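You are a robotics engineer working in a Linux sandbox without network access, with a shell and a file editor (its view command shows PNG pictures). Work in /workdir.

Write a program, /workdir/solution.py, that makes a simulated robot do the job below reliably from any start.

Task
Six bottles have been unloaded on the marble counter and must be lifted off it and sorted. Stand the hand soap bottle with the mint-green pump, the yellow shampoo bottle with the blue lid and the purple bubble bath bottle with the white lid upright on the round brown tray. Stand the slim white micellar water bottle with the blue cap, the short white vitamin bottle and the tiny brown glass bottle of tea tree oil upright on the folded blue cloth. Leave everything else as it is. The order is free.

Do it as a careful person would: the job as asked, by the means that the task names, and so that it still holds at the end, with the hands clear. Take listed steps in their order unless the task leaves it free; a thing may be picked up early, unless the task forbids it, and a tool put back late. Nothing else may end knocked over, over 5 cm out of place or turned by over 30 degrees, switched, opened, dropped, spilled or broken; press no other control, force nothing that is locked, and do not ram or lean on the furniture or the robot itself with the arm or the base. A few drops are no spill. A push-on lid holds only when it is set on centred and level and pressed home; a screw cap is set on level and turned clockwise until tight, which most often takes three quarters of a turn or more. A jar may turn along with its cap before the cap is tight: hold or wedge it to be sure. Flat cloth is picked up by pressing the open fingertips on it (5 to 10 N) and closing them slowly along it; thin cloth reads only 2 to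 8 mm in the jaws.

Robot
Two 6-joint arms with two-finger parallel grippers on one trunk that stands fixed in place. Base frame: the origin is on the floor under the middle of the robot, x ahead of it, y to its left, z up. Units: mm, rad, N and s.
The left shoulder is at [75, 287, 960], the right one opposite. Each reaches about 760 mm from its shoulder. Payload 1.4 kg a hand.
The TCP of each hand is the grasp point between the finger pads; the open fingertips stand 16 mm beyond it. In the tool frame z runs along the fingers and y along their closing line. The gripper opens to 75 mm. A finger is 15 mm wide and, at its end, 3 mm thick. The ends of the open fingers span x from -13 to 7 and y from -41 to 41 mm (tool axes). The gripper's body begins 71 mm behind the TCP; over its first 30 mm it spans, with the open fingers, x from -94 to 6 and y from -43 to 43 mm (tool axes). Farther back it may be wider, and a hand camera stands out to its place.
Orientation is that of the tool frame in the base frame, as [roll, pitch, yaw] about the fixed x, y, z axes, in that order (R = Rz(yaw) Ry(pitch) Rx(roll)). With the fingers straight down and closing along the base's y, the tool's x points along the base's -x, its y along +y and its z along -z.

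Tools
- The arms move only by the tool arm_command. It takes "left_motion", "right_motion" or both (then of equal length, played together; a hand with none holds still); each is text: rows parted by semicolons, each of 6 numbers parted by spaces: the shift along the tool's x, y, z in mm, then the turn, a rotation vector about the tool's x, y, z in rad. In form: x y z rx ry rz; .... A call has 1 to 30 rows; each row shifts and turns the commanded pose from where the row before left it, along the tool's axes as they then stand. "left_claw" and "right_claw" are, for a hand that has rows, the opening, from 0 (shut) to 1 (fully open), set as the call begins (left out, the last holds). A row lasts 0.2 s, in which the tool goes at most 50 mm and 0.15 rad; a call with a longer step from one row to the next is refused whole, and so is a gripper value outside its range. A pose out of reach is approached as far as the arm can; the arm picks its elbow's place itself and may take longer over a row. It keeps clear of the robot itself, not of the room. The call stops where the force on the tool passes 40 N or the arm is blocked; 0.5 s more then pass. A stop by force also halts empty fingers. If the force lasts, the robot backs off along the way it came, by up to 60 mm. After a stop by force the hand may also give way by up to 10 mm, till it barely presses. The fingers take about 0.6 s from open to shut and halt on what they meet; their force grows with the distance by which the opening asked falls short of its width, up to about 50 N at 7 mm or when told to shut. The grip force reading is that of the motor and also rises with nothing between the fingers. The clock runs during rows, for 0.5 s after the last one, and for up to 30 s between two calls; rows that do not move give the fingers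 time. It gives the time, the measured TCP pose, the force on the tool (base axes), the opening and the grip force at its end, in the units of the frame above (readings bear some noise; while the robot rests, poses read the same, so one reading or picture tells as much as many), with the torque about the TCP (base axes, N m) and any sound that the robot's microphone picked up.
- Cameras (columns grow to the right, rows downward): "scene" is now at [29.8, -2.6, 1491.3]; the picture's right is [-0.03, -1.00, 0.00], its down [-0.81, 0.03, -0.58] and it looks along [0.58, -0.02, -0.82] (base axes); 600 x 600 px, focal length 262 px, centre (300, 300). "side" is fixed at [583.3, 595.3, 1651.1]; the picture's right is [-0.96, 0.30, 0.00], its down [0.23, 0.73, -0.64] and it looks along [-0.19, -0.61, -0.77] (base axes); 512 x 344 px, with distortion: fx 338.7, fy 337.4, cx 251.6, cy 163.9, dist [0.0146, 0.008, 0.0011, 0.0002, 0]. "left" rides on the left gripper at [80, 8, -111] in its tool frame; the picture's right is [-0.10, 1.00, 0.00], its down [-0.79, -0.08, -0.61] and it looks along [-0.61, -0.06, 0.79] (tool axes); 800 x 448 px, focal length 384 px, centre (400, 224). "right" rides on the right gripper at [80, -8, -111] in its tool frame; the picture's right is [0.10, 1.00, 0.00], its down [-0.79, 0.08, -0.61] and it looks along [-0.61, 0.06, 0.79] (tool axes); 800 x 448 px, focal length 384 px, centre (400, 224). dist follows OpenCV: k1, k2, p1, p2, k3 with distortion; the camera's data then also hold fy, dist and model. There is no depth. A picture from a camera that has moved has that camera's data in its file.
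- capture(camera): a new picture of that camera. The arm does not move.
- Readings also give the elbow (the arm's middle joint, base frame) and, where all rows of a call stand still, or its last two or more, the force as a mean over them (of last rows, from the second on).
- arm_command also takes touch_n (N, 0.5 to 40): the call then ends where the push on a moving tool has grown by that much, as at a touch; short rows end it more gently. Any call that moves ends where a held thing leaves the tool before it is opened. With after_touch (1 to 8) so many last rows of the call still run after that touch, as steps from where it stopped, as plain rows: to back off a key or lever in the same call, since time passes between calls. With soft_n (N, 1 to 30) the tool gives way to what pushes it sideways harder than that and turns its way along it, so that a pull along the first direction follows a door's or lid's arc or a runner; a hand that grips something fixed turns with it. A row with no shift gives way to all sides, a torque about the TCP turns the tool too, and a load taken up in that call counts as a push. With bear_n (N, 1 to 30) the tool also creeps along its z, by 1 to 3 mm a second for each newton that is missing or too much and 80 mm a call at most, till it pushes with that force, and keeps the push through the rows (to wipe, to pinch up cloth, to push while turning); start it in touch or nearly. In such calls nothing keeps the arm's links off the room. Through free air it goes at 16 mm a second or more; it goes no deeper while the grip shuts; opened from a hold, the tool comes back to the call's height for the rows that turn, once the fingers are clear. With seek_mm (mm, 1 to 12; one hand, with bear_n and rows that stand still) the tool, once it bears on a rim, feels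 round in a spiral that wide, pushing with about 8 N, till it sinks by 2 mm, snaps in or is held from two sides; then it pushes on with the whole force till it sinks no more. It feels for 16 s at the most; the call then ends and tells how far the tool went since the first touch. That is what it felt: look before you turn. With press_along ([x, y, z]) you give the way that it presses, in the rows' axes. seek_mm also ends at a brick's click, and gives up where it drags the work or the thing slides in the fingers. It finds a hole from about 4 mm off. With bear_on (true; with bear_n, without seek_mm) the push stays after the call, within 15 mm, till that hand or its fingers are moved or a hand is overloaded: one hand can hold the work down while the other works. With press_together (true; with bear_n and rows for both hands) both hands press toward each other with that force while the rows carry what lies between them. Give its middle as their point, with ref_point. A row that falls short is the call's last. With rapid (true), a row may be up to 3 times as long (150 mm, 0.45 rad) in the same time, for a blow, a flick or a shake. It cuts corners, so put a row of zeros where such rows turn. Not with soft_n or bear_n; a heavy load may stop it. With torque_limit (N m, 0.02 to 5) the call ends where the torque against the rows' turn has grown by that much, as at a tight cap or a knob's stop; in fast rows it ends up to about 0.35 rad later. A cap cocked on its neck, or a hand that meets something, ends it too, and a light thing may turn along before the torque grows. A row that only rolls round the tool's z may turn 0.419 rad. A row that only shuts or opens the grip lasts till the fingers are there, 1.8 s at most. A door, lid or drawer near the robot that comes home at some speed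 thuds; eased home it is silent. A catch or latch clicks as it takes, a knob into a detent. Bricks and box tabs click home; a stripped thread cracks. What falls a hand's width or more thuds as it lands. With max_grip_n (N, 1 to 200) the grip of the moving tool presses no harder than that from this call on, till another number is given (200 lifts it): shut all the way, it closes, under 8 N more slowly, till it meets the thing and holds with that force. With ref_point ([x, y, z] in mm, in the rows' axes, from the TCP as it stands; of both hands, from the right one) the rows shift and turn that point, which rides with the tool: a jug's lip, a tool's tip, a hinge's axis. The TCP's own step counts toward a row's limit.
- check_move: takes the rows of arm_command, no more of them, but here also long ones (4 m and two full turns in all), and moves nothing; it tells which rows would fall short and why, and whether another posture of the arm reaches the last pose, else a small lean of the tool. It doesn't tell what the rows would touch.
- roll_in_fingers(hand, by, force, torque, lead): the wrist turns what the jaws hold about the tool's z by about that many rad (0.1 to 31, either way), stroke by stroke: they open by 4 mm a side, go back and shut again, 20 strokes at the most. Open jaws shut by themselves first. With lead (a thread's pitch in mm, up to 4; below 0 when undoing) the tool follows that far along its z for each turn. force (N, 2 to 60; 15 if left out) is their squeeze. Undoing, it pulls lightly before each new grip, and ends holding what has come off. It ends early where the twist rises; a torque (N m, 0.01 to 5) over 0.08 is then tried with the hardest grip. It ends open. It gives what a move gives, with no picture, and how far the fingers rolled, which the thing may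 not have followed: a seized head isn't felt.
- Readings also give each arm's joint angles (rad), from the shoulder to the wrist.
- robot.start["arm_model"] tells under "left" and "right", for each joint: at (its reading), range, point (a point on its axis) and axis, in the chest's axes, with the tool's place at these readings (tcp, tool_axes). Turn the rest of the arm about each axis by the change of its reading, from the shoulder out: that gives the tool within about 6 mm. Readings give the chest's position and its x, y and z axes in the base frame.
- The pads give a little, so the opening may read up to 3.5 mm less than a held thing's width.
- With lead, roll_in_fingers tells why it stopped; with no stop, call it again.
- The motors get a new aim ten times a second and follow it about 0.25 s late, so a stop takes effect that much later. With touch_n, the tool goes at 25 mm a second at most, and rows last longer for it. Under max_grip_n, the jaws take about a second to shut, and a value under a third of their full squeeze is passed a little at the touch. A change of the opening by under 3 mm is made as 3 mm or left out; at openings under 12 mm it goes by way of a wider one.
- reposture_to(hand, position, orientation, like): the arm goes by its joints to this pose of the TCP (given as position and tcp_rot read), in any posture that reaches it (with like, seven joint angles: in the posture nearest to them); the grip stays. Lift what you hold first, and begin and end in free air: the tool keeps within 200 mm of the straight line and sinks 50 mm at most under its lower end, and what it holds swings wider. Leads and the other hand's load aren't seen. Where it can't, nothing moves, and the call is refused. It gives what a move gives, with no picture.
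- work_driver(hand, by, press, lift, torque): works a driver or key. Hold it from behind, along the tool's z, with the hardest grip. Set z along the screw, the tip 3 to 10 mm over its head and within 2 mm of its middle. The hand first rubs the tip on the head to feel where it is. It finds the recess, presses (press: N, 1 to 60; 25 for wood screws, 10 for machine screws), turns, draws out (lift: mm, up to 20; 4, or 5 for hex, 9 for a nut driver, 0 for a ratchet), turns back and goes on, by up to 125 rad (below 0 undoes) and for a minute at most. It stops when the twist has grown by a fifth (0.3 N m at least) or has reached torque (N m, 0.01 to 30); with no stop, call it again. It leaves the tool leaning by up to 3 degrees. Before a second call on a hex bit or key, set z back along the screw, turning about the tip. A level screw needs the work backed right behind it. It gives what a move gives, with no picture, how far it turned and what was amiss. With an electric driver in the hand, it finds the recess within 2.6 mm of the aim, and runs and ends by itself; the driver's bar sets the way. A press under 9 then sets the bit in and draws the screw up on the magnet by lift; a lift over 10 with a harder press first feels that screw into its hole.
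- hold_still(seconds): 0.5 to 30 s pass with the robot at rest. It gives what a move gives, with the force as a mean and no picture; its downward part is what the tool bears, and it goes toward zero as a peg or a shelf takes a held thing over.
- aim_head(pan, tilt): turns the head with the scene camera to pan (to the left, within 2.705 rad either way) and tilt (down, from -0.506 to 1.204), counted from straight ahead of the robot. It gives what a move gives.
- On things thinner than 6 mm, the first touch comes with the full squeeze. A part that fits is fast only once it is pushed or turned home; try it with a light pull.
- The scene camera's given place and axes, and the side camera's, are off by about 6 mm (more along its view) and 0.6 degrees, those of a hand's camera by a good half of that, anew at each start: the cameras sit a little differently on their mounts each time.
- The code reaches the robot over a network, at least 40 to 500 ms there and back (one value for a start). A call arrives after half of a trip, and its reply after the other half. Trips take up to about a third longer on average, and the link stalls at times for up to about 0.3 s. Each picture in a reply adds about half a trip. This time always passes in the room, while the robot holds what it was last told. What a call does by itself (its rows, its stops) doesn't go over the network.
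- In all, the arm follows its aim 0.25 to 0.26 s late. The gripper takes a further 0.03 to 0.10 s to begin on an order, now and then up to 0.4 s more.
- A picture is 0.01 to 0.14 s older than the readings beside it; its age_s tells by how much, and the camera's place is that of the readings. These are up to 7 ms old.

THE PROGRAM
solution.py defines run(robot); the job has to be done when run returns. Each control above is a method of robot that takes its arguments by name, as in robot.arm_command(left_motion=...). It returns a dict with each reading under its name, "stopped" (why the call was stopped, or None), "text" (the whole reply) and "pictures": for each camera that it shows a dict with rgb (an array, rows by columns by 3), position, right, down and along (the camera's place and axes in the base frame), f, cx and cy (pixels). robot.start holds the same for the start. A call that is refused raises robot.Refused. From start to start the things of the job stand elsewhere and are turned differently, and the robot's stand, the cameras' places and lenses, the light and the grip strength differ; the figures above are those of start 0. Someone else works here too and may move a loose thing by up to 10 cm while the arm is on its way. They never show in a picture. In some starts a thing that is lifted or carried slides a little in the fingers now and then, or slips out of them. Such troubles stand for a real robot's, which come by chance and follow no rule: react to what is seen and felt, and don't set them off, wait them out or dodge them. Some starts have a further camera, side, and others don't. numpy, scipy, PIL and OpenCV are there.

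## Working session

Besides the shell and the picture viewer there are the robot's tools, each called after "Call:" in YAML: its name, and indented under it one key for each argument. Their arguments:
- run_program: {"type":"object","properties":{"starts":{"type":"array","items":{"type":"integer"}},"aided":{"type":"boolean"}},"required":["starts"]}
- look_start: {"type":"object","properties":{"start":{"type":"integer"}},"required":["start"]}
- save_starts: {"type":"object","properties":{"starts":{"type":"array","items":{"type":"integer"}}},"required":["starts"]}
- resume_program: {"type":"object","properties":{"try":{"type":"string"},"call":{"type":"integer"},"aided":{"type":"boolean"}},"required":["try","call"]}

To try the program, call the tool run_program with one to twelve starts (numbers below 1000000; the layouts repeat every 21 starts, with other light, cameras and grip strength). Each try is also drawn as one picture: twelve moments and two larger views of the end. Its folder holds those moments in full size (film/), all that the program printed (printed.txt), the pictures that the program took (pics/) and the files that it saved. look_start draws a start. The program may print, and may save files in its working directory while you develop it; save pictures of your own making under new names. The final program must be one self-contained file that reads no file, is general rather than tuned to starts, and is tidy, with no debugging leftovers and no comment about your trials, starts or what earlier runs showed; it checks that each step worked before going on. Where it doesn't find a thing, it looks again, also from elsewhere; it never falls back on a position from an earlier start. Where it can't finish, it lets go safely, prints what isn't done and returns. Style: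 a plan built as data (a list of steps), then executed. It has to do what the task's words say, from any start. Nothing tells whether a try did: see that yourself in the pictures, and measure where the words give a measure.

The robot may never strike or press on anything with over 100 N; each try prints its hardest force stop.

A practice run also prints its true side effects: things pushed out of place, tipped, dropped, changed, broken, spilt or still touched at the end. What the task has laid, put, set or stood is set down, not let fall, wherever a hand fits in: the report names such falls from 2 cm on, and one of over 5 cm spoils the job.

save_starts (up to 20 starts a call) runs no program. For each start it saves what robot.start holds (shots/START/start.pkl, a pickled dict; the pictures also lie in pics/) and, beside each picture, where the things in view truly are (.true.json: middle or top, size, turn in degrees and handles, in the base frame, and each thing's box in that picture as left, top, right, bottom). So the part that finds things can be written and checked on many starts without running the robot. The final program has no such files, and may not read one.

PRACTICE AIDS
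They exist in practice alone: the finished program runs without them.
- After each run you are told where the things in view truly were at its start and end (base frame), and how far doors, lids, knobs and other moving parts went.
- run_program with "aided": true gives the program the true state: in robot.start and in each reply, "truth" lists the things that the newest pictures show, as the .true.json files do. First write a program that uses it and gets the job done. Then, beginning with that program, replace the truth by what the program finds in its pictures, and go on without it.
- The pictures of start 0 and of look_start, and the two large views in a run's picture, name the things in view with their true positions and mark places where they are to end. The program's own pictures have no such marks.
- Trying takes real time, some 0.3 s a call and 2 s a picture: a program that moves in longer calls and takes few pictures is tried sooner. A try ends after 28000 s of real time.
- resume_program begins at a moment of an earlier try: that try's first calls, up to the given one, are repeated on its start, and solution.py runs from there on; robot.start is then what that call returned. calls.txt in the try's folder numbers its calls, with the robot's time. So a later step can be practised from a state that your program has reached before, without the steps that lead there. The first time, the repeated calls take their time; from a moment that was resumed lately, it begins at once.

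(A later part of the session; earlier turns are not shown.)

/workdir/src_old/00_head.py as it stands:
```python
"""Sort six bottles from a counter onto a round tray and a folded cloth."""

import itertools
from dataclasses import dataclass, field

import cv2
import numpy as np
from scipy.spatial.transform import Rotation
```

```bash
cd /workdir && cat src/00_head.py src/10_things.py src/20_kin.py src/25_shape.py
```

```text
"""Sort six bottles from a counter onto a round tray and a folded cloth."""

import itertools
from contextlib import suppress
from dataclasses import dataclass
from typing import Callable

import cv2
import numpy as np
from scipy.spatial.transform import Rotation

# --------------------------------------------------------------------------
# The things of the job (mm, N, rad)
#
# A profile lists rings from the foot up: height, half width, half depth and
# the colour from that ring on.
# --------------------------------------------------------------------------

COUNTER_Z = 800.0
UP = np.array([0.0, 0.0, 1.0])


@dataclass(frozen=True)
class Bottle:
    name: str
    goal: str
    weight: float
    grip_z: float
    grip_width: float
    min_pitch: float    # of the hand, for the palm to pass the bottle's top
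    profile: tuple
    spout: float = 0.0  # reach of a nozzle from the axis

    @property
    def side(self):
        return GOALS[self.goal].side

    @property
    def height(self):
        return self.profile[-1][0]

    @property
    def radius(self):
        return max(self.spout, *(ring[1] for ring in self.profile))


BOTTLES = {b.name: b for b in (
    Bottle('shampoo', 'tray', 3.4, 188, 39, 50, (
        (0, 33, 19, 'yellow white'), (6, 37.5, 23, 'yellow white'), (120, 37.3, 22.5, 'yellow'),
        (141, 37, 22, 'yellow'), (150, 34, 20.5, 'yellow'), (175, 17.3, 17.3, 'yellow'), (177.5, 17.3, 17.3, 'blue'),
        (178, 19.7, 19.7, 'blue'), (203, 19.7, 19.7, 'blue'), (205, 18, 18, 'blue'))),
    Bottle('bubble', 'tray', 2.8, 170, 38, 50, (
        (0, 28.5, 18, 'purple'), (6, 33.3, 21.7, 'purple'), (20, 33.5, 22, 'purple white'),
        (40, 33.5, 22, 'purple white'), (70, 30.2, 20, 'purple white'), (95, 33.5, 22, 'purple'),
        (118, 33.3, 21.3, 'purple'), (130, 30, 19.5, 'purple'), (158, 16.2, 16.2, 'purple'), (160, 16.2, 16.2, 'white'),
        (160.5, 19.2, 19.2, 'white'), (184, 19.2, 19.2, 'white'), (186, 17.5, 17.5, 'white'))),
    Bottle('soap', 'tray', 3.2, 86, 64, 66, (
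        (0, 28, 28, 'straw'), (5, 32.2, 32.2, 'straw'), (82, 32.2, 32.2, 'green'), (100, 32, 32, 'green'),
        (111, 28, 28, 'green'), (122, 19.5, 19.5, 'white'), (123, 21.2, 21.2, 'white'), (142, 21.2, 21.2, 'white'),
        (147, 18, 18, 'white'), (149, 6.5, 6.5, 'white'), (164.5, 6.5, 6.5, 'mint'), (165, 12, 12, 'mint'),
        (180, 12, 12, 'mint'), (184, 16, 16, 'mint'), (191, 16, 16, 'mint'), (193, 12, 12, 'mint')), spout=37),
    Bottle('micellar', 'cloth', 1.7, 62, 48, 48, (
        (0, 20.5, 20.5, 'white'), (4, 24.2, 24.2, 'white'), (88, 24.2, 24.2, 'white'), (94, 22, 22, 'white'),
        (111, 11.2, 11.2, 'white'), (117.7, 11.2, 11.2, 'blue'), (118.2, 13.3, 13.3, 'blue'),
        (134, 13.3, 13.3, 'blue'), (136, 11.5, 11.5, 'blue'))),
    Bottle('oil', 'cloth', 0.6, 32, 32, 42, (
        (0, 14, 14, 'amber'), (3, 16, 16, 'tan'), (40, 16, 16, 'amber'), (46, 15, 15, 'amber'),
        (56, 9.7, 9.7, 'amber'), (65, 9.5, 9.5, 'black'), (65.5, 11.4, 11.4, 'black'), (81, 11.4, 11.4, 'black'),
        (82.6, 10, 10, 'black'))),
    Bottle('vitamin', 'cloth', 1.8, 46, 52, 46, (
        (0, 22.5, 22.5, 'white'), (4, 26.2, 26.2, 'white'), (60, 26, 26, 'white'), (66, 24.3, 24.3, 'white'),
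        (74, 19, 19, 'white'), (80.7, 19, 19, 'white'), (81.2, 21.5, 21.5, 'white'), (97, 21.5, 21.5, 'white'),
        (99, 19.5, 19.5, 'white'))),
)}


@dataclass(frozen=True)
class Goal:
    name: str
    side: str           # the arm that fills it
    floor: float        # height of the surface that the bottles stand on
    radius: float       # of the circle round its outline
    spread: float       # distance of the three standing places from its middle
    profile: tuple
    squareness: float   # 2 for a round outline, more for a square one

    @property
    def height(self):
        return max(self.floor, self.profile[-1][0])


GOALS = {g.name: g for g in (
    Goal('tray', 'right', 4, 139, 60, ((0, 128, 128, 'brown'), (22, 139, 139, 'brown'), (24, 138, 138, 'brown')), 2),
    Goal('cloth', 'left', 20, 112, 46, ((0, 75, 75.5, 'blue'), (6, 78, 78.5, 'blue'), (13, 78, 78.5, 'blue')), 24),
)}

# Mean and spread of tone, warmth and greenness, counted from the marble's.
COLOURS = {
    'marble': ((-0.15, 0.0, 0.0), (0.35, 0.075, 0.017)),
    'white': ((0.0, -0.21, -0.005), (0.33, 0.075, 0.017)),
    'black': ((-1.3, -0.42, -0.015), (0.35, 0.10, 0.025)),
    'brown': ((-1.2, -0.10, -0.055), (0.32, 0.10, 0.03)),
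    'amber': ((-0.8, -0.03, -0.035), (0.25, 0.14, 0.03)),
    'tan': ((-0.3, -0.12, -0.005), (0.25, 0.09, 0.025)),
    'blue': ((-0.7, -1.15, 0.13), (0.4, 0.25, 0.07)),
    'purple': ((-0.75, -0.67, -0.42), (0.35, 0.15, 0.12)),
    'yellow': ((-0.45, 1.2, 0.2), (0.32, 0.32, 0.08)),
    'straw': ((-0.15, 0.05, 0.053), (0.32, 0.09, 0.018)),
    'green': ((-0.37, -0.23, 0.13), (0.27, 0.08, 0.05)),
    'mint': ((-0.12, -0.41, 0.25), (0.33, 0.07, 0.04)),
}


# --------------------------------------------------------------------------
# Arm geometry
#
# A stance is [x, y, z, swing, pitch]: the grasp point, the hand's heading
# counted from the line out of the arm's base, and its lean from straight
# down. The jaws close level in every stance.
# --------------------------------------------------------------------------

ARM_BASE = {'left': np.array([60.0, 300.0]), 'right': np.array([60.0, -300.0])}
SHOULDER_Z, SHOULDER_OUT = 960.0, 20.0
UPPER_ARM, FOREARM, ELBOW_STRAIGHT = 264.0, 252.2, 3.382
WRIST_LINK, HAND_LENGTH, HAND_OFFSET = 74.0, 166.3, 44.0
STIFFNESS = np.array([80.0, 80.0, 80.0, 10.0, 10.0, 10.0]) * 1000   # N mm / rad


def unit(v):
    return v / np.linalg.norm(v, axis=-1, keepdims=True)


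def dot(a, b):
    return np.sum(a * b, axis=-1)


def turn(rotvec):
    return Rotation.from_rotvec(rotvec).as_matrix()


def rotvec_of(matrix):
    return Rotation.from_matrix(matrix).as_rotvec()


def level(angle):
    """The horizontal unit vector(s) with this heading."""
    return np.stack([np.cos(angle), np.sin(angle), np.zeros_like(angle)], -1)


def polar(side, point):
    """Heading and distance of a point, seen from an arm's base."""
    d = np.asarray(point)[..., :2] - ARM_BASE[side]
    return np.arctan2(d[..., 1], d[..., 0]), np.hypot(d[..., 0], d[..., 1])


def stance_at(side, heading, distance, z, pitch, swing=0.0):
    return np.array([*(ARM_BASE[side] + distance * level(heading)[:2]), z, swing, pitch])


def shifted(side, stance, ahead=0.0, up=0.0):
    """The stance moved along the hand's heading and upward, without turning."""
    heading = polar(side, stance)[0] + stance[3]
    point = stance[:3] + ahead * level(heading) + up * UP
    return np.array([*point, heading - polar(side, point)[0], stance[4]])


def tool_axes(side, stances):
    ahead = level(polar(side, stances)[0] + stances[..., 3])
    cos, sin = np.cos(stances[..., 4:]), np.sin(stances[..., 4:])
    return np.stack([-cos * ahead - sin * UP, np.cross(UP, ahead), sin * ahead - cos * UP], -1)


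def posture(side, points, axes):
    """For tool poses: the reserve to the joints' stops (1 is ample), and the joints' places and axes."""
    x, z = axes[..., 0], axes[..., 2]
    hand = points - HAND_LENGTH * z - HAND_OFFSET * x
    out = level(polar(side, hand)[0])
    across = np.cross(UP, out)
    link = unit(z - dot(z, across)[..., None] * across)
    wrist = hand - WRIST_LINK * link
    shoulder = np.array([*ARM_BASE[side], SHOULDER_Z]) + SHOULDER_OUT * out
    ahead, above = dot(wrist - shoulder, out), (wrist - shoulder)[..., 2]
    span = np.hypot(ahead, above)

    def corner(a, b, opposite):
        return np.arccos(np.clip((a * a + b * b - opposite ** 2) / (2 * a * b), -1, 1))

    lean = np.pi / 2 - np.arctan2(above, ahead) - corner(UPPER_ARM, span, FOREARM)
    bend = ELBOW_STRAIGHT - corner(UPPER_ARM, FOREARM, span)
    nod = np.pi / 2 - np.arctan2(link[..., 2], dot(link, out)) - lean - bend
    elbow = shoulder + UPPER_ARM * (np.sin(lean)[..., None] * out + np.cos(lean)[..., None] * UP)
    reserve = np.min([(UPPER_ARM + FOREARM - span) / 8, (3.14 - bend) / 0.16, (lean + 1.45) / 0.15,
                      (1.57 - np.abs(nod)) / 0.12], axis=0)
    pivots = np.stack([shoulder - SHOULDER_OUT * out, shoulder, elbow, wrist, hand, hand], -2)
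    hinges = np.stack([UP + 0 * out, across, across, across, np.cross(link, across), z], -2)
    return reserve, pivots, hinges


def reserve_at(side, stances):
    return posture(side, stances[..., :3], tool_axes(side, stances))[0]


def reachable(side, stances):
    return reserve_at(side, stances) > 1


def sag(side, point, axes, weight):
    """Shift and turn of the tool by which the soft joints give under a load."""
    _, pivots, hinges = posture(side, point, axes)
    swept = np.cross(hinges, point - pivots)
    give = -weight * swept[:, 2] / STIFFNESS
    return give @ swept, give @ hinges


# --------------------------------------------------------------------------
# Shapes. A pose is a pair: the middle of the foot, and the axes as columns.
# --------------------------------------------------------------------------

def moved(pose, twist):
    """A pose shifted by twist[:3] and turned about its own point by twist[3:]."""
    return pose[0] + twist[:3], turn(twist[3:]) @ pose[1]


def twist_between(a, b):
    return np.concatenate([b[0] - a[0], rotvec_of(b[1] @ a[1].T)])


def composed(frame, pose):
    return frame[0] + frame[1] @ pose[0], frame[1] @ pose[1]


def inverse(pose):
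    return -pose[0] @ pose[1], pose[1].T


def relative(frame, pose):
    return composed(inverse(frame), pose)


class Shape:
    """The facets of a profile, and what an eye sees of them (in the shape's own frame)."""

    def __init__(self, profile, squareness=2, sides=64):
        lid = (profile[-1][0] + 0.01, 0.01, 0.01)
        rings, colours = [], []
        for low, high in zip(profile, (*profile[1:], lid)):
            count = int(np.ceil(max(high[0] - low[0], abs(high[1] - low[1]) / 3) / 5))
            rings += list(np.linspace(low[:3], high[:3], count, endpoint=False))
            colours += [low[3]] * count
        self.rings, self.colours, self.squareness = np.array([*rings, lid]), np.array(colours), squareness
        section = level(np.linspace(0, 2 * np.pi, sides + 1))
        section /= np.linalg.norm(section, squareness, axis=1, keepdims=True)
        corners = self.rings[:, None, [1, 2, 0]] * (section + UP)
        self.corners = corners
        self.middles = (corners[:-1, :-1] + corners[1:, :-1] + corners[:-1, 1:] + corners[1:, 1:]) / 4
        self.areas = np.cross(corners[:-1, 1:] - corners[1:, :-1], corners[1:, 1:] - corners[:-1, :-1]) / 2
        self.height, self.radius = lid[0], np.linalg.norm(corners[..., :2], axis=-1).max()
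        is_round = squareness == 2 and profile[1][1] == profile[1][2]
        self.yaws = [0.0] if is_round else np.linspace(0, np.pi if squareness == 2 else np.pi / 2, 4, endpoint=False)

    def hides(self, points, eye):
        """Whether the shape lies between these points and the eye."""
        rays = unit(eye - points)
        flat = np.maximum(np.linalg.norm(rays[:, :2], axis=1), 1e-3)
        nearest = -dot(points[:, :2], rays[:, :2]) / flat ** 2
        first = np.maximum(nearest - self.radius / flat, 1.0)
        last = np.minimum.reduce([nearest + self.radius / flat, np.linalg.norm(eye - points, axis=1),
                                  np.where(rays[:, 2] > 1e-3, (self.height - points[:, 2]) / (rays[:, 2] + 1e-9), 1e4)])
        probes = points[:, None] + rays[:, None] * np.linspace(first, last, 20, axis=1)[..., None]
        halves = np.stack([np.interp(probes[..., 2], self.rings[:, 0], self.rings[:, i], 0, 0) for i in (1, 2)], -1)
        inside = np.linalg.norm(probes[..., :2] / np.maximum(halves - 0.8, 1e-3), self.squareness, axis=-1) < 1
        return inside.any(1) & (last > first)

    def outline(self, eye):
        """The visible edges: their middles, their spans, the ways outward and the colours inside."""
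        facing = dot(self.areas, eye - self.middles) > 0
        ring_a, side_a = np.nonzero(facing != np.roll(facing, 1, axis=1))
        ring_b, side_b = np.nonzero(facing != np.vstack([np.zeros_like(facing[:1]), facing[:-1]]))
        starts = np.concatenate([self.corners[ring_a, side_a], self.corners[ring_b, side_b]])
        spans = np.concatenate([self.corners[ring_a + 1, side_a], self.corners[ring_b, side_b + 1]]) - starts
        ring = np.concatenate([ring_a, ring_b - ~facing[ring_b, side_b]])
        side = np.concatenate([side_a - ~facing[ring_a, side_a], side_b])
        points = starts + spans / 2
        outward = unit(np.cross(spans, eye - points))
        outward *= np.sign(dot(outward, points - self.middles[ring, side]))[:, None]
        seen = ~self.hides(points, eye)
        return points[seen], spans[seen], outward[seen], self.colours[ring[seen]]

    def patches(self, eye, count=18):
        """Points spread over the visible faces: points, colours, and weights that favour small parts."""
        shown = np.maximum(dot(self.areas, unit(eye - self.middles)) - 0.3 * np.linalg.norm(self.areas, axis=-1), 0)
        points, colours, weights = [], [], []
        for colour in np.unique(self.colours):
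            summed = np.cumsum(shown * (self.colours == colour)[:, None])
            shares = (np.arange(count) + np.arange(1, count + 1) * 0.618 % 1) / count
            points.append(self.middles.reshape(-1, 3)[np.searchsorted(summed, shares * summed[-1])])
            colours += [colour] * count
            weights += [summed[-1] ** 0.3] * count
        points, colours, weights = np.concatenate(points), np.array(colours), np.array(weights)
        seen = (weights > 0) & ~self.hides(points, eye)
        return points[seen], colours[seen], weights[seen] / max(weights[seen].sum(), 1e-9)

    def stencil(self, eye):
        """Points that should show a colour (weight above 0) and points just outside that should not."""
        inner, inner_colours, inner_weights = self.patches(eye)
        points, spans, outward, colours = self.outline(eye)
        outer = points + outward * max(6.0, 0.12 * self.radius)
        free = ~self.hides(outer + 400 * unit(outer - eye), eye)
        summed = np.cumsum(np.linalg.norm(spans, axis=1) * free)
        chosen = np.searchsorted(summed, np.linspace(0.01, 0.99, 36) * summed[-1])
        return (np.concatenate([inner, outer[chosen]]), np.concatenate([inner_colours, colours[chosen]]),
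                np.concatenate([inner_weights, np.full(len(chosen), -0.8 / len(chosen))]))


SHAPES = {**{b.name: Shape(b.profile) for b in BOTTLES.values()},
          **{g.name: Shape(g.profile, g.squareness) for g in GOALS.values()}}
```

```bash
cd /workdir && cat src/26_view.py src/27_world.py
```

```text
# --------------------------------------------------------------------------
# Finding a shape in a picture
# --------------------------------------------------------------------------

def sample(image, pixels):
    """An image's values at these (fractional) pixels; 0 outside."""
    flat = pixels.reshape(-1, 2).astype(np.float32)
    block = np.concatenate([flat, np.zeros((512 - len(flat) % 512, 2), np.float32)]).reshape(-1, 512, 2)
    values = cv2.remap(image, block, None, cv2.INTER_LINEAR, borderMode=cv2.BORDER_CONSTANT)
    return values.reshape(-1, *image.shape[2:])[:len(flat)].reshape(*pixels.shape[:-1], *image.shape[2:])


def camera_pose(picture):
    axes = np.stack([picture['right'], picture['down'], picture['along']], axis=1)
    return np.array(picture['position'], float), Rotation.from_matrix(axes).as_matrix()


@dataclass
class Sighting:
    """A shape fitted to a picture."""
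    pose: tuple
    firmness: np.ndarray    # information matrix of the pose's twist, from the picture alone
    pull: np.ndarray        # the matching information vector, counted from the expected pose
    share: float            # of the outline that is in view
    edge: float             # how much of that lies on edges in the picture
    colour: float           # how well the colours inside agree

    @property
    def match(self):
        return self.edge * np.sqrt(self.colour)

    @property
    def proof(self):
        """How sure it is that this is the thing, when nothing else speaks for it."""
        return self.edge * self.colour * np.sqrt(self.share)


class View:
    """A picture, with the pose of its camera."""

    def __init__(self, picture, pose):
        self.pose = pose
        self.focal, self.centre = picture['f'], np.array([picture['cx'], picture['cy']]) - 0.5
        self.image = cv2.GaussianBlur(np.asarray(picture['rgb'], np.float32), (0, 0), 0.8)
        self.free = np.ones(self.image.shape[:2], np.float32)
        self.blockers = {}      # name: pose, of the bottles that may hide others
        self.tints = {}
        red, green, blue = np.moveaxis(np.log(self.image + 10), -1, 0)
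        self.hues = np.stack([(red + green + blue) / 3, red - blue, green - (red + blue) / 2], -1)

    def project(self, points):
        local = (points - self.pose[0]) @ self.pose[1]
        return self.centre + self.focal * local[..., :2] / np.maximum(local[..., 2:], 1.0)

    def cover(self, parts):
        """Leave out the convex parts of the robot that have these corners."""
        mask = np.zeros(self.free.shape, np.uint8)
        for corners in parts:
            cv2.fillConvexPoly(mask, cv2.convexHull(self.project(corners).astype(np.int32)), 1)
        self.free = 1 - cv2.dilate(mask, np.ones((9, 9), np.uint8)).astype(np.float32)

    def background(self):
        """The hue of the marble, which fills most of the brighter half of any picture."""
        hues = self.hues[::4, ::4][self.free[::4, ::4] > 0]
        return np.median(hues[hues[:, 0] >= np.median(hues[:, 0])], axis=0)

    def balance(self, background):
        hues = self.hues - background.astype(np.float32)
        self.hues = hues @ np.array([[1, 0.2, 0], [0, 1, -0.26], [0, 0, 1]], np.float32)

    def tint(self, colour):
        """For each pixel, the chance that it shows this colour (or one of several)."""
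        def density(name):
            mean, spread = np.array(COLOURS[name], np.float32)
            return (1 + (((self.hues - mean) / spread) ** 2).sum(-1) / 8) ** -5.5 / spread.prod()

        if colour not in self.tints:
            own = sum(density(name) for name in colour.split())
            self.tints[colour] = own / (own + density('marble') + 4) * self.free
        return self.tints[colour]

    def tints_at(self, colours, pixels):
        values = np.zeros(pixels.shape[:-1], np.float32)
        for colour in np.unique(colours):
            values[colours == colour] = sample(self.tint(colour), pixels[colours == colour])
        return values

    def eye_for(self, pose):
        return (self.pose[0] - pose[0]) @ pose[1]

    def visible(self, points, name):
        pixels = self.project(points)
        border = np.minimum(pixels, self.free.shape[::-1] - pixels).min(-1)
        seen = (border > 4) & (sample(self.free, pixels) > 0.99) & ((points - self.pose[0]) @ self.pose[1][:, 2] > 40)
        for other, pose in self.blockers.items():
            if other != name and seen.any():
                seen[seen] = ~SHAPES[other].hides((points[seen] - pose[0]) @ pose[1], self.eye_for(pose))
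        return seen

    def scan(self, name, pose, shifts):
        """How well the colours agree with the shape at this pose, for each of some shifts."""
        points, colours, weights = SHAPES[name].stencil(self.eye_for(pose))
        points = (points @ pose[1].T + pose[0])[:, None] + shifts
        return weights @ self.tints_at(colours, self.project(points))

    def contour(self, name, pose):
        """The visible outline: points, pixels, normals, lengths, colours, and the share in view."""
        points, spans, outward, colours = SHAPES[name].outline(self.eye_for(pose))
        points, spans, outward = points @ pose[1].T + pose[0], spans @ pose[1].T, outward @ pose[1].T
        pixels = self.project(points)
        along = self.project(points + spans / 2) - self.project(points - spans / 2) + 1e-6
        normals = unit(along)[:, ::-1] * [1, -1]
        normals *= np.sign(dot(normals, self.project(points + outward) - pixels))[:, None]
        seen, sizes = self.visible(points, name), np.linalg.norm(spans, axis=1)
        lengths = np.linalg.norm(along, axis=1)
        return points[seen], pixels[seen], normals[seen], lengths[seen], colours[seen], sizes[seen].sum() / sizes.sum()

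    def edges(self, pixels, normals, reach, per_pixel=1):
        """Offsets along the normals, and from 0 to 1 how much of an edge lies at each."""
        offsets = np.arange(-(reach + 1) * per_pixel, (reach + 1) * per_pixel + 1) / per_pixel
        line, along = pixels[:, None] + offsets[:, None] * normals[:, None], normals[:, None, ::-1] * [1, -1]
        values = sum(sample(self.image, line + aside * along) for aside in (-2, 0, 2)) / 3
        outer, inner = values[:, 2 * per_pixel:], values[:, :-2 * per_pixel]
        step = (outer - inner) / ((outer + inner).mean(-1, keepdims=True) / 2 + 25)
        strength = np.sqrt(step.mean(-1) ** 2 + 9 * step.var(-1))
        peak = cv2.dilate(strength, np.ones((1, 4 * per_pixel + 1), np.uint8)) + 1e-6
        return offsets[per_pixel:-per_pixel], (strength / peak) ** 4 * peak ** 2 / (peak ** 2 + 0.06 ** 2)

    def fit(self, name, start, expected, doubt):
        """Draw the outline onto the picture's edges, given the expected pose and its covariance."""
        prior, pose = np.linalg.inv(doubt), start
        scale = self.focal / np.linalg.norm(start[0] + start[1][:, 2] * SHAPES[name].height / 2 - self.pose[0])
        for blur in np.geomspace(np.clip(2.5 * scale, 1.5, 6), 0.8, 8):
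            points, pixels, normals, lengths, colours, share = self.contour(name, pose)
            if lengths.sum() < 25:
                return None
            per_pixel = 1 if blur > 1.6 else 2
            offsets, strength = self.edges(pixels, normals, int(2.5 * blur) + 1, per_pixel)
            inside, outside = (self.tints_at(colours, pixels[:, None] + (offsets + d)[:, None] * normals[:, None])
                               for d in (-2.5, 2.5))
            strength *= 0.35 + 0.65 * np.clip(inside - 0.7 * outside, 0, 1)
            odds = strength * np.exp(-0.5 * (offsets / blur) ** 2) / per_pixel
            total = odds.sum(1) + 1e-9
            weights = total / (total + 0.2) * lengths / 8 / max(blur, 1) ** 2
            local = (points - self.pose[0]) @ self.pose[1]
            slopes = np.column_stack([normals, -dot(normals, local[:, :2] / local[:, 2:])]) * self.focal / local[:, 2:]
            slopes = slopes @ self.pose[1].T
            rows = np.hstack([slopes, np.cross(points - pose[0], slopes)])
            firmness = rows.T @ (weights[:, None] * rows)
            off = twist_between(expected, pose)
            pull = rows.T @ (weights * (odds @ offsets) / total) + firmness @ off
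            pose = moved(expected, np.linalg.solve(firmness + prior, pull))
        weights = lengths / ((colours[:, None] == colours) @ lengths + 10) ** 0.6
        edge = weights @ self.edges(pixels, normals, 1)[1].max(1) / weights.sum()
        return Sighting(pose, firmness, pull, share, edge, self.colour_match(name, pose))

    def colour_match(self, name, pose):
        points, colours, weights = SHAPES[name].patches(self.eye_for(pose), 40)
        points = points @ pose[1].T + pose[0]
        weights = weights * self.visible(points, name)
        return weights @ self.tints_at(colours, self.project(points)) / (weights.sum() + 0.02)


# --------------------------------------------------------------------------
# What is known of the room and of the robot's own errors
# --------------------------------------------------------------------------

# A hand's error: six joint offsets, a fixed shift, and a twist that differs from pose to pose.
HAND_DOUBT = np.array([*np.radians([0.6, 0.4, 0.6, 3.0, 2.0, 3.0]), 2, 2, 2, 1.5, 1.5, 1.5, *np.radians([0.3] * 3)])
SCENE_DOUBT = np.array([7, 7, 7, *np.radians([0.7] * 3)])
ZEROED_AT = stance_at('left', 0.0, 350, 1030, 0.0)      # where the joint offsets shift the tool least
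FINGER_EDGE = np.array([(2.0, 17, -25), (2.8, 8.1, -5.3), (5.6, 3.2, 15.2), (5.6, 0, 15.2), (-6.4, 0, 13.6),
                        (-42, 0, -38.5)])
SEARCH_X, SEARCH_Y = (330, 790), (-550, 590)


def joint_effects(side, pose):
    """The tool's twist for a unit turn of each joint."""
    _, pivots, hinges = posture(side, *pose)
    return np.vstack([np.cross(hinges, pose[0] - pivots).T, hinges.T])


def hand_error_map(side, pose):
    """The matrix that takes a hand's error parameters to its twist at this pose."""
    joints = joint_effects(side, pose)
    joints[:3] -= joint_effects('left', (ZEROED_AT[:3], tool_axes('left', ZEROED_AT)))[:3]
    return np.hstack([joints, np.eye(6, 3), np.eye(6)])


def hand_parts(side, opening):
    """Corners of the parts of a hand that its own camera sees, in the tool frame."""
    finger = np.array([*FINGER_EDGE[1:], (1, 32, -54), (-52, 0, -62), (-40, 32, -66)]) + [0, opening / 2, 0]
    slide = np.array([(x, opening / 2 + y, z) for x, z in ((-2, -58), (4, -80)) for y in (-34, 35)])
    rail = np.array([(x, y, z) for x, z in ((-14, -62), (10, -85)) for y in (-45, 45)])
    return [finger, finger * [1, -1, 1], slide * [1, 1 if side == 'left' else -1, 1], rail]


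def find_mount(pictures, mount, opening):
    """A hand camera's pose in the tool frame, corrected by where the pictures show the open fingers."""
    view = View(pictures[0], mount)
    tone = np.mean([View(picture, mount).hues[..., 0] for picture in pictures], axis=0)
    pieces = [np.linspace(a, b, n + 2)[1:-1] for a, b, n in zip(FINGER_EDGE, FINGER_EDGE[1:], (5, 8, 3, 5, 12))]
    spans = np.concatenate([np.gradient(piece, axis=0) for piece in pieces])
    points = np.concatenate(pieces) + [0, opening / 2, 0]
    points, spans = np.concatenate([points, points * [1, -1, 1]]), np.concatenate([spans, spans * [-1, 1, -1]])
    normals = unit(view.project(points + 0.01 * spans) - view.project(points))[:, ::-1] * [-1, 1]
    shift, grid = np.zeros(3), np.array(list(itertools.product(range(-6, 7), repeat=3))) * [1, 1, 1.6] @ mount[1].T
    for step, width in ((1.3, 4), (0.45, 2), (0.15, 1)):
        shifts = shift + step * grid
        pixels = view.project(points - shifts[:, None])
        contrast = np.tanh(2.5 * (sample(tone, pixels + width * normals) - sample(tone, pixels - width * normals)))
        shift = shifts[contrast.mean(1).argmax()]
    return mount[0] + shift, mount[1]


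def grid_of(xs, ys, zs=(0.0,)):
    return np.array(list(itertools.product(xs, ys, zs)), float)


@dataclass
class Load:
    """A bottle in the jaws."""
    bottle: Bottle
    pose: tuple         # in the tool frame, as it was gripped
    slide: float = 0.0

    @property
    def pose_now(self):
        return self.pose[0] - self.slide * self.pose[1][:, 2], self.pose[1]

    @property
    def grip_z(self):
        return -self.pose_now[0] @ self.pose[1][:, 2]


class World:
    """A Kalman filter over the things' poses and the errors of the hands and the scene camera."""

    def __init__(self):
        doubts = {'left': HAND_DOUBT, 'right': HAND_DOUBT, 'scene': SCENE_DOUBT, **{n: np.ones(6) for n in SHAPES}}
        ends = np.cumsum([len(d) for d in doubts.values()])
        self.block = {name: np.arange(end - len(d), end) for (name, d), end in zip(doubts.items(), ends)}
        self.cov = np.diag(np.concatenate(list(doubts.values())) ** 2)
        self.errors = {camera: np.zeros(len(doubts[camera])) for camera in ('left', 'right', 'scene')}
        self.poses = {}         # of the things that stand somewhere
        self.missed = set()     # things that were not where they were last seen
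        self.seen = {}          # the sightings in the newest picture
        self.backgrounds = {camera: [] for camera in self.errors}

    def knows(self, name):
        return name in self.poses and name not in self.missed

    def foot(self, name):
        return self.poses[name][0]

    def true_pose(self, side, read):
        return moved(read, hand_error_map(side, read) @ self.errors[side])

    def read_pose(self, side, true):
        read = true
        for _ in range(3):
            read = moved(true, -hand_error_map(side, read) @ self.errors[side])
        return read

    def loosen(self, indices, spread):
        self.cov[indices], self.cov[:, indices] = 0, 0
        self.cov[indices, indices] = np.square(spread)

    def floor_at(self, points):
        """The height of what a bottle would stand on at these places."""
        floor = np.full(points.shape[:-1], COUNTER_Z)
        for goal in GOALS.values():
            if goal.name in self.poses:
                point, axes = self.poses[goal.name]
                local = ((points - point) @ axes)[..., :2] / goal.profile[0][1:3]
                floor = floor + goal.floor * (np.linalg.norm(local, goal.squareness, axis=-1) < 1)
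        return floor

    def put(self, name, pose, spread):
        """Take a thing to stand about here, forgetting where it stood before."""
        floor = self.floor_at(pose[0]) if name in BOTTLES else COUNTER_Z
        self.poses[name] = np.array([*pose[0][:2], floor]), turn(np.arctan2(pose[1][1, 0], pose[1][0, 0]) * UP)
        soft = 3 if floor > COUNTER_Z + 10 else 1
        self.loosen(self.block[name], [spread, spread, 0.5 * soft, 0.003 * soft, 0.003 * soft, 0.5])
        self.missed.discard(name)

    def observe(self, camera, picture, read, mount, opening=None, load=None):
        """Take in a picture. Its camera sits at mount on a frame with the read pose; load is held in it."""
        if camera == 'scene':
            error_map = np.eye(6)
        else:
            error_map = hand_error_map(camera, read)
            self.errors[camera][9:] = 0
            self.loosen(self.block[camera][9:], HAND_DOUBT[9:])
            self.cov[self.block[camera], self.block[camera]] += (0.04 * HAND_DOUBT) ** 2
        shot = Shot(self, camera, picture, read, mount, error_map)
        if opening is not None:
            shot.view.cover([corners @ shot.frame[1].T + shot.frame[0] for corners in hand_parts(camera, opening)])
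        own = shot.view.background()
        self.backgrounds[camera].append(own)
        shot.view.balance(np.array([own[0], *np.median(self.backgrounds[camera], axis=0)[1:]]))
        shot.load, self.seen = load, {}
        slide = shot.find_slide(load) if load else None
        if slide is not None:
            load.slide = slide
        for name in self.poses:
            drift = self.block[name][[0, 1, 5]]
            self.cov[drift, drift] += np.square([0.7, 0.7, 0.05])
        names = [name for name in SHAPES if load is None or name != load.bottle.name]
        astray = [name for name in names if self.knows(name) and not shot.follow(name)]
        for name in astray:
            if self.knows(name) and shot.in_plain_view(name) and not shot.follow(name) and not shot.search(name, self.foot(name)):
                self.missed |= {name} if camera != 'scene' else set()
        for name in names:
            if not self.knows(name):
                shot.search(name)
        return shot

    def update(self, rows, firmness, pull):
        gain = self.cov @ rows.T @ np.linalg.inv(np.eye(6) + firmness @ rows @ self.cov @ rows.T)
        step = gain @ pull
        self.cov -= gain @ firmness @ rows @ self.cov
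        self.cov = (self.cov + self.cov.T) / 2
        for camera in self.errors:
            self.errors[camera] += step[self.block[camera]]
        for name in self.poses:
            self.poses[name] = moved(self.poses[name], step[self.block[name]])


class Shot:
    """The work on one picture: follow the known things, search for the others, and tell the filter."""

    def __init__(self, world, camera, picture, read, mount, error_map):
        self.world, self.camera, self.read, self.mount, self.error_map = world, camera, read, mount, error_map
        self.view, self.load = View(picture, composed(self.frame, mount)), None

    @property
    def frame(self):
        return moved(self.read, self.error_map @ self.world.errors[self.camera])

    def refresh(self, without=()):
        self.view.pose = composed(self.frame, self.mount)
        self.view.blockers = {n: self.world.poses[n] for n in BOTTLES if self.world.knows(n) and n not in without}
        if self.load is not None:
            self.view.blockers[self.load.bottle.name] = composed(self.frame, self.load.pose_now)

    def rows(self, name, point):
        """How the filter's errors show in a thing's apparent twist."""
        lever = np.eye(6)
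        lever[:3, 3:] = np.cross(np.eye(3), point - self.frame[0]).T
        rows = np.zeros((6, len(self.world.cov)))
        rows[:, self.world.block[name]] = np.eye(6)
        rows[:, self.world.block[self.camera]] = -lever @ self.error_map
        return rows

    def model_error(self, name, point):
        """Covariance of what the best fit is off by, because the shape is only nearly right."""
        ray = point - self.view.pose[0]
        shift, depth, tilt = (0.6, 0.008, 0.008) if name in BOTTLES else (3.0, 0.04, 0.1)
        error = np.diag(np.square([shift, shift, shift, tilt, tilt, 0.05]))
        error[:3, :3] += np.outer(ray, ray) * depth ** 2
        return error

    def doubt(self, name):
        """Covariance of where a thing is expected to appear."""
        rows = self.rows(name, self.world.foot(name))
        return rows @ self.world.cov @ rows.T + np.diag(np.square([2, 2, 2, 0.005, 0.005, 0.03]))

    def fuse(self, name, sighting):
        point = self.world.foot(name)
        soften = np.linalg.inv(np.eye(6) + sighting.firmness @ self.model_error(name, point))
        self.world.update(self.rows(name, point), soften @ sighting.firmness, soften @ sighting.pull)
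        self.world.seen[name] = sighting

    def best_fit(self, name, reach):
        """The best of the fits that start from the expected pose and from where the colours agree best."""
        expected, doubt = self.world.poses[name], self.doubt(name)
        steps = np.linspace(-1, 1, 11)
        shifts = grid_of(reach * steps, reach * steps, 2 * np.sqrt(doubt[2, 2]) * steps[::2])
        scores = self.view.scan(name, expected, shifts) - 0.03 * np.linalg.norm(shifts, axis=1) / reach
        starts = [expected, (expected[0] + shifts[scores.argmax()], expected[1])]
        fits = [self.view.fit(name, start, expected, 3 * doubt) for start in starts]
        return max(filter(None, fits), key=lambda s: s.match, default=None)

    def find_slide(self, load):
        """How far a held bottle has slid down since it was gripped; None if it is not seen."""
        point, axes = composed(self.frame, load.pose)
        doubt = np.diag(np.square([2, 2, 4, 0.015, 0.015, 0.2]))
        best, best_match = None, 0.42
        for slide in np.arange(-6.0, 60.0, 4.0):
            start = point - slide * axes[:, 2], axes
            sighting = self.view.fit(load.bottle.name, start, start, doubt)
            match = sighting.match - min(0.06, 0.01 * abs(slide - load.slide)) if sighting else 0
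            if match > best_match:
                best, best_match = (point - sighting.pose[0]) @ axes[:, 2], match
        return best

    def share_in_view(self, name):
        """How much of a thing should show; a flat thing seen at a low angle counts as hidden."""
        pose = self.world.poses[name]
        if name in GOALS and unit(self.view.pose[0] - pose[0])[2] < 0.42:
            return 0.0
        return self.view.contour(name, pose)[-1]

    def in_plain_view(self, name):
        self.refresh()
        near = self.camera == 'scene' or np.linalg.norm(self.world.foot(name) - self.view.pose[0]) < 600
        return near and self.share_in_view(name) > 0.6

    def follow(self, name):
        """Look for a thing where it is expected; tells whether it is there."""
        self.refresh()
        expected, doubt = self.world.poses[name], self.doubt(name)
        if self.share_in_view(name) < 0.25:
            return False
        sighting = self.best_fit(name, max(10.0, 2.5 * np.sqrt(doubt[0, 0] + doubt[1, 1])))
        if sighting is None or sighting.match < 0.52:
            return False
        off = twist_between(expected, sighting.pose)[:3]
        if off @ np.linalg.solve(doubt[:3, :3], off) > 16:
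            return False
        self.fuse(name, sighting)
        return True

    def candidates(self, name, around):
        """The few standing poses at which the colours agree best with a thing."""
        world, shape = self.world, SHAPES[name]
        step = 5.0 if name in BOTTLES else 10.0
        offsets = np.arange(step / 2 - 60, 60, step)
        found = []
        for middle in grid_of(np.arange(SEARCH_X[0] + 60, SEARCH_X[1], 120), np.arange(SEARCH_Y[0] + 60, SEARCH_Y[1], 120)):
            if around is not None and np.abs(middle - around)[:2].max() > 190:
                continue
            feet = middle + grid_of(offsets, offsets)
            feet[:, 2] = world.floor_at(feet) if name in BOTTLES else COUNTER_Z
            feet = feet[sample(self.view.free + 1, self.view.project(feet + shape.height / 2 * UP)) > 0]
            for yaw in shape.yaws if len(feet) else []:
                pose = feet.mean(0), turn(yaw * UP)
                scores = self.view.scan(name, pose, feet - pose[0])
                found += [(scores[i], feet[i], pose[1]) for i in np.argsort(-scores)[:40] if scores[i] > 0.15]
        chosen = []
        for score, foot, axes in sorted(found, key=lambda f: -f[0]):
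            if len(chosen) < 4 and all(np.linalg.norm(foot - c[0]) > 18 or (axes != c[1]).any() for c in chosen):
                chosen.append((foot, axes))
        return chosen

    def rivals(self, name, point):
        """The other bottles that are believed to stand at this place."""
        others = [other for other in BOTTLES if other != name and name in BOTTLES and self.world.knows(other)]
        return [other for other in others if np.linalg.norm(self.world.foot(other) - point)
                < 0.8 * (SHAPES[name].radius + SHAPES[other].radius)]

    def search(self, name, around=None):
        """Look for a thing all over the counter, or around a place; tells whether it was found."""
        self.refresh()
        world, best, best_proof = self.world, None, 0.52
        before = dict(world.poses), set(world.missed), world.cov.copy()
        for pose in self.candidates(name, around):
            rivals = self.rivals(name, pose[0])
            world.put(name, pose, 25)
            self.refresh(without=rivals)
            sighting = self.best_fit(name, 10.0) if self.share_in_view(name) > 0.3 else None
            claims = [world.seen[rival].proof + 0.03 if rival in world.seen else 0.7 for rival in rivals]
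            if sighting is not None and sighting.proof > max([best_proof, *claims]):
                best, best_proof = (pose, sighting, rivals), sighting.proof
        world.poses, world.missed, world.cov = before
        if best is None:
            return False
        pose, sighting, rivals = best
        for rival in rivals:
            del world.poses[rival]
        world.put(name, pose, 25)
        self.fuse(name, sighting)
        return True
```

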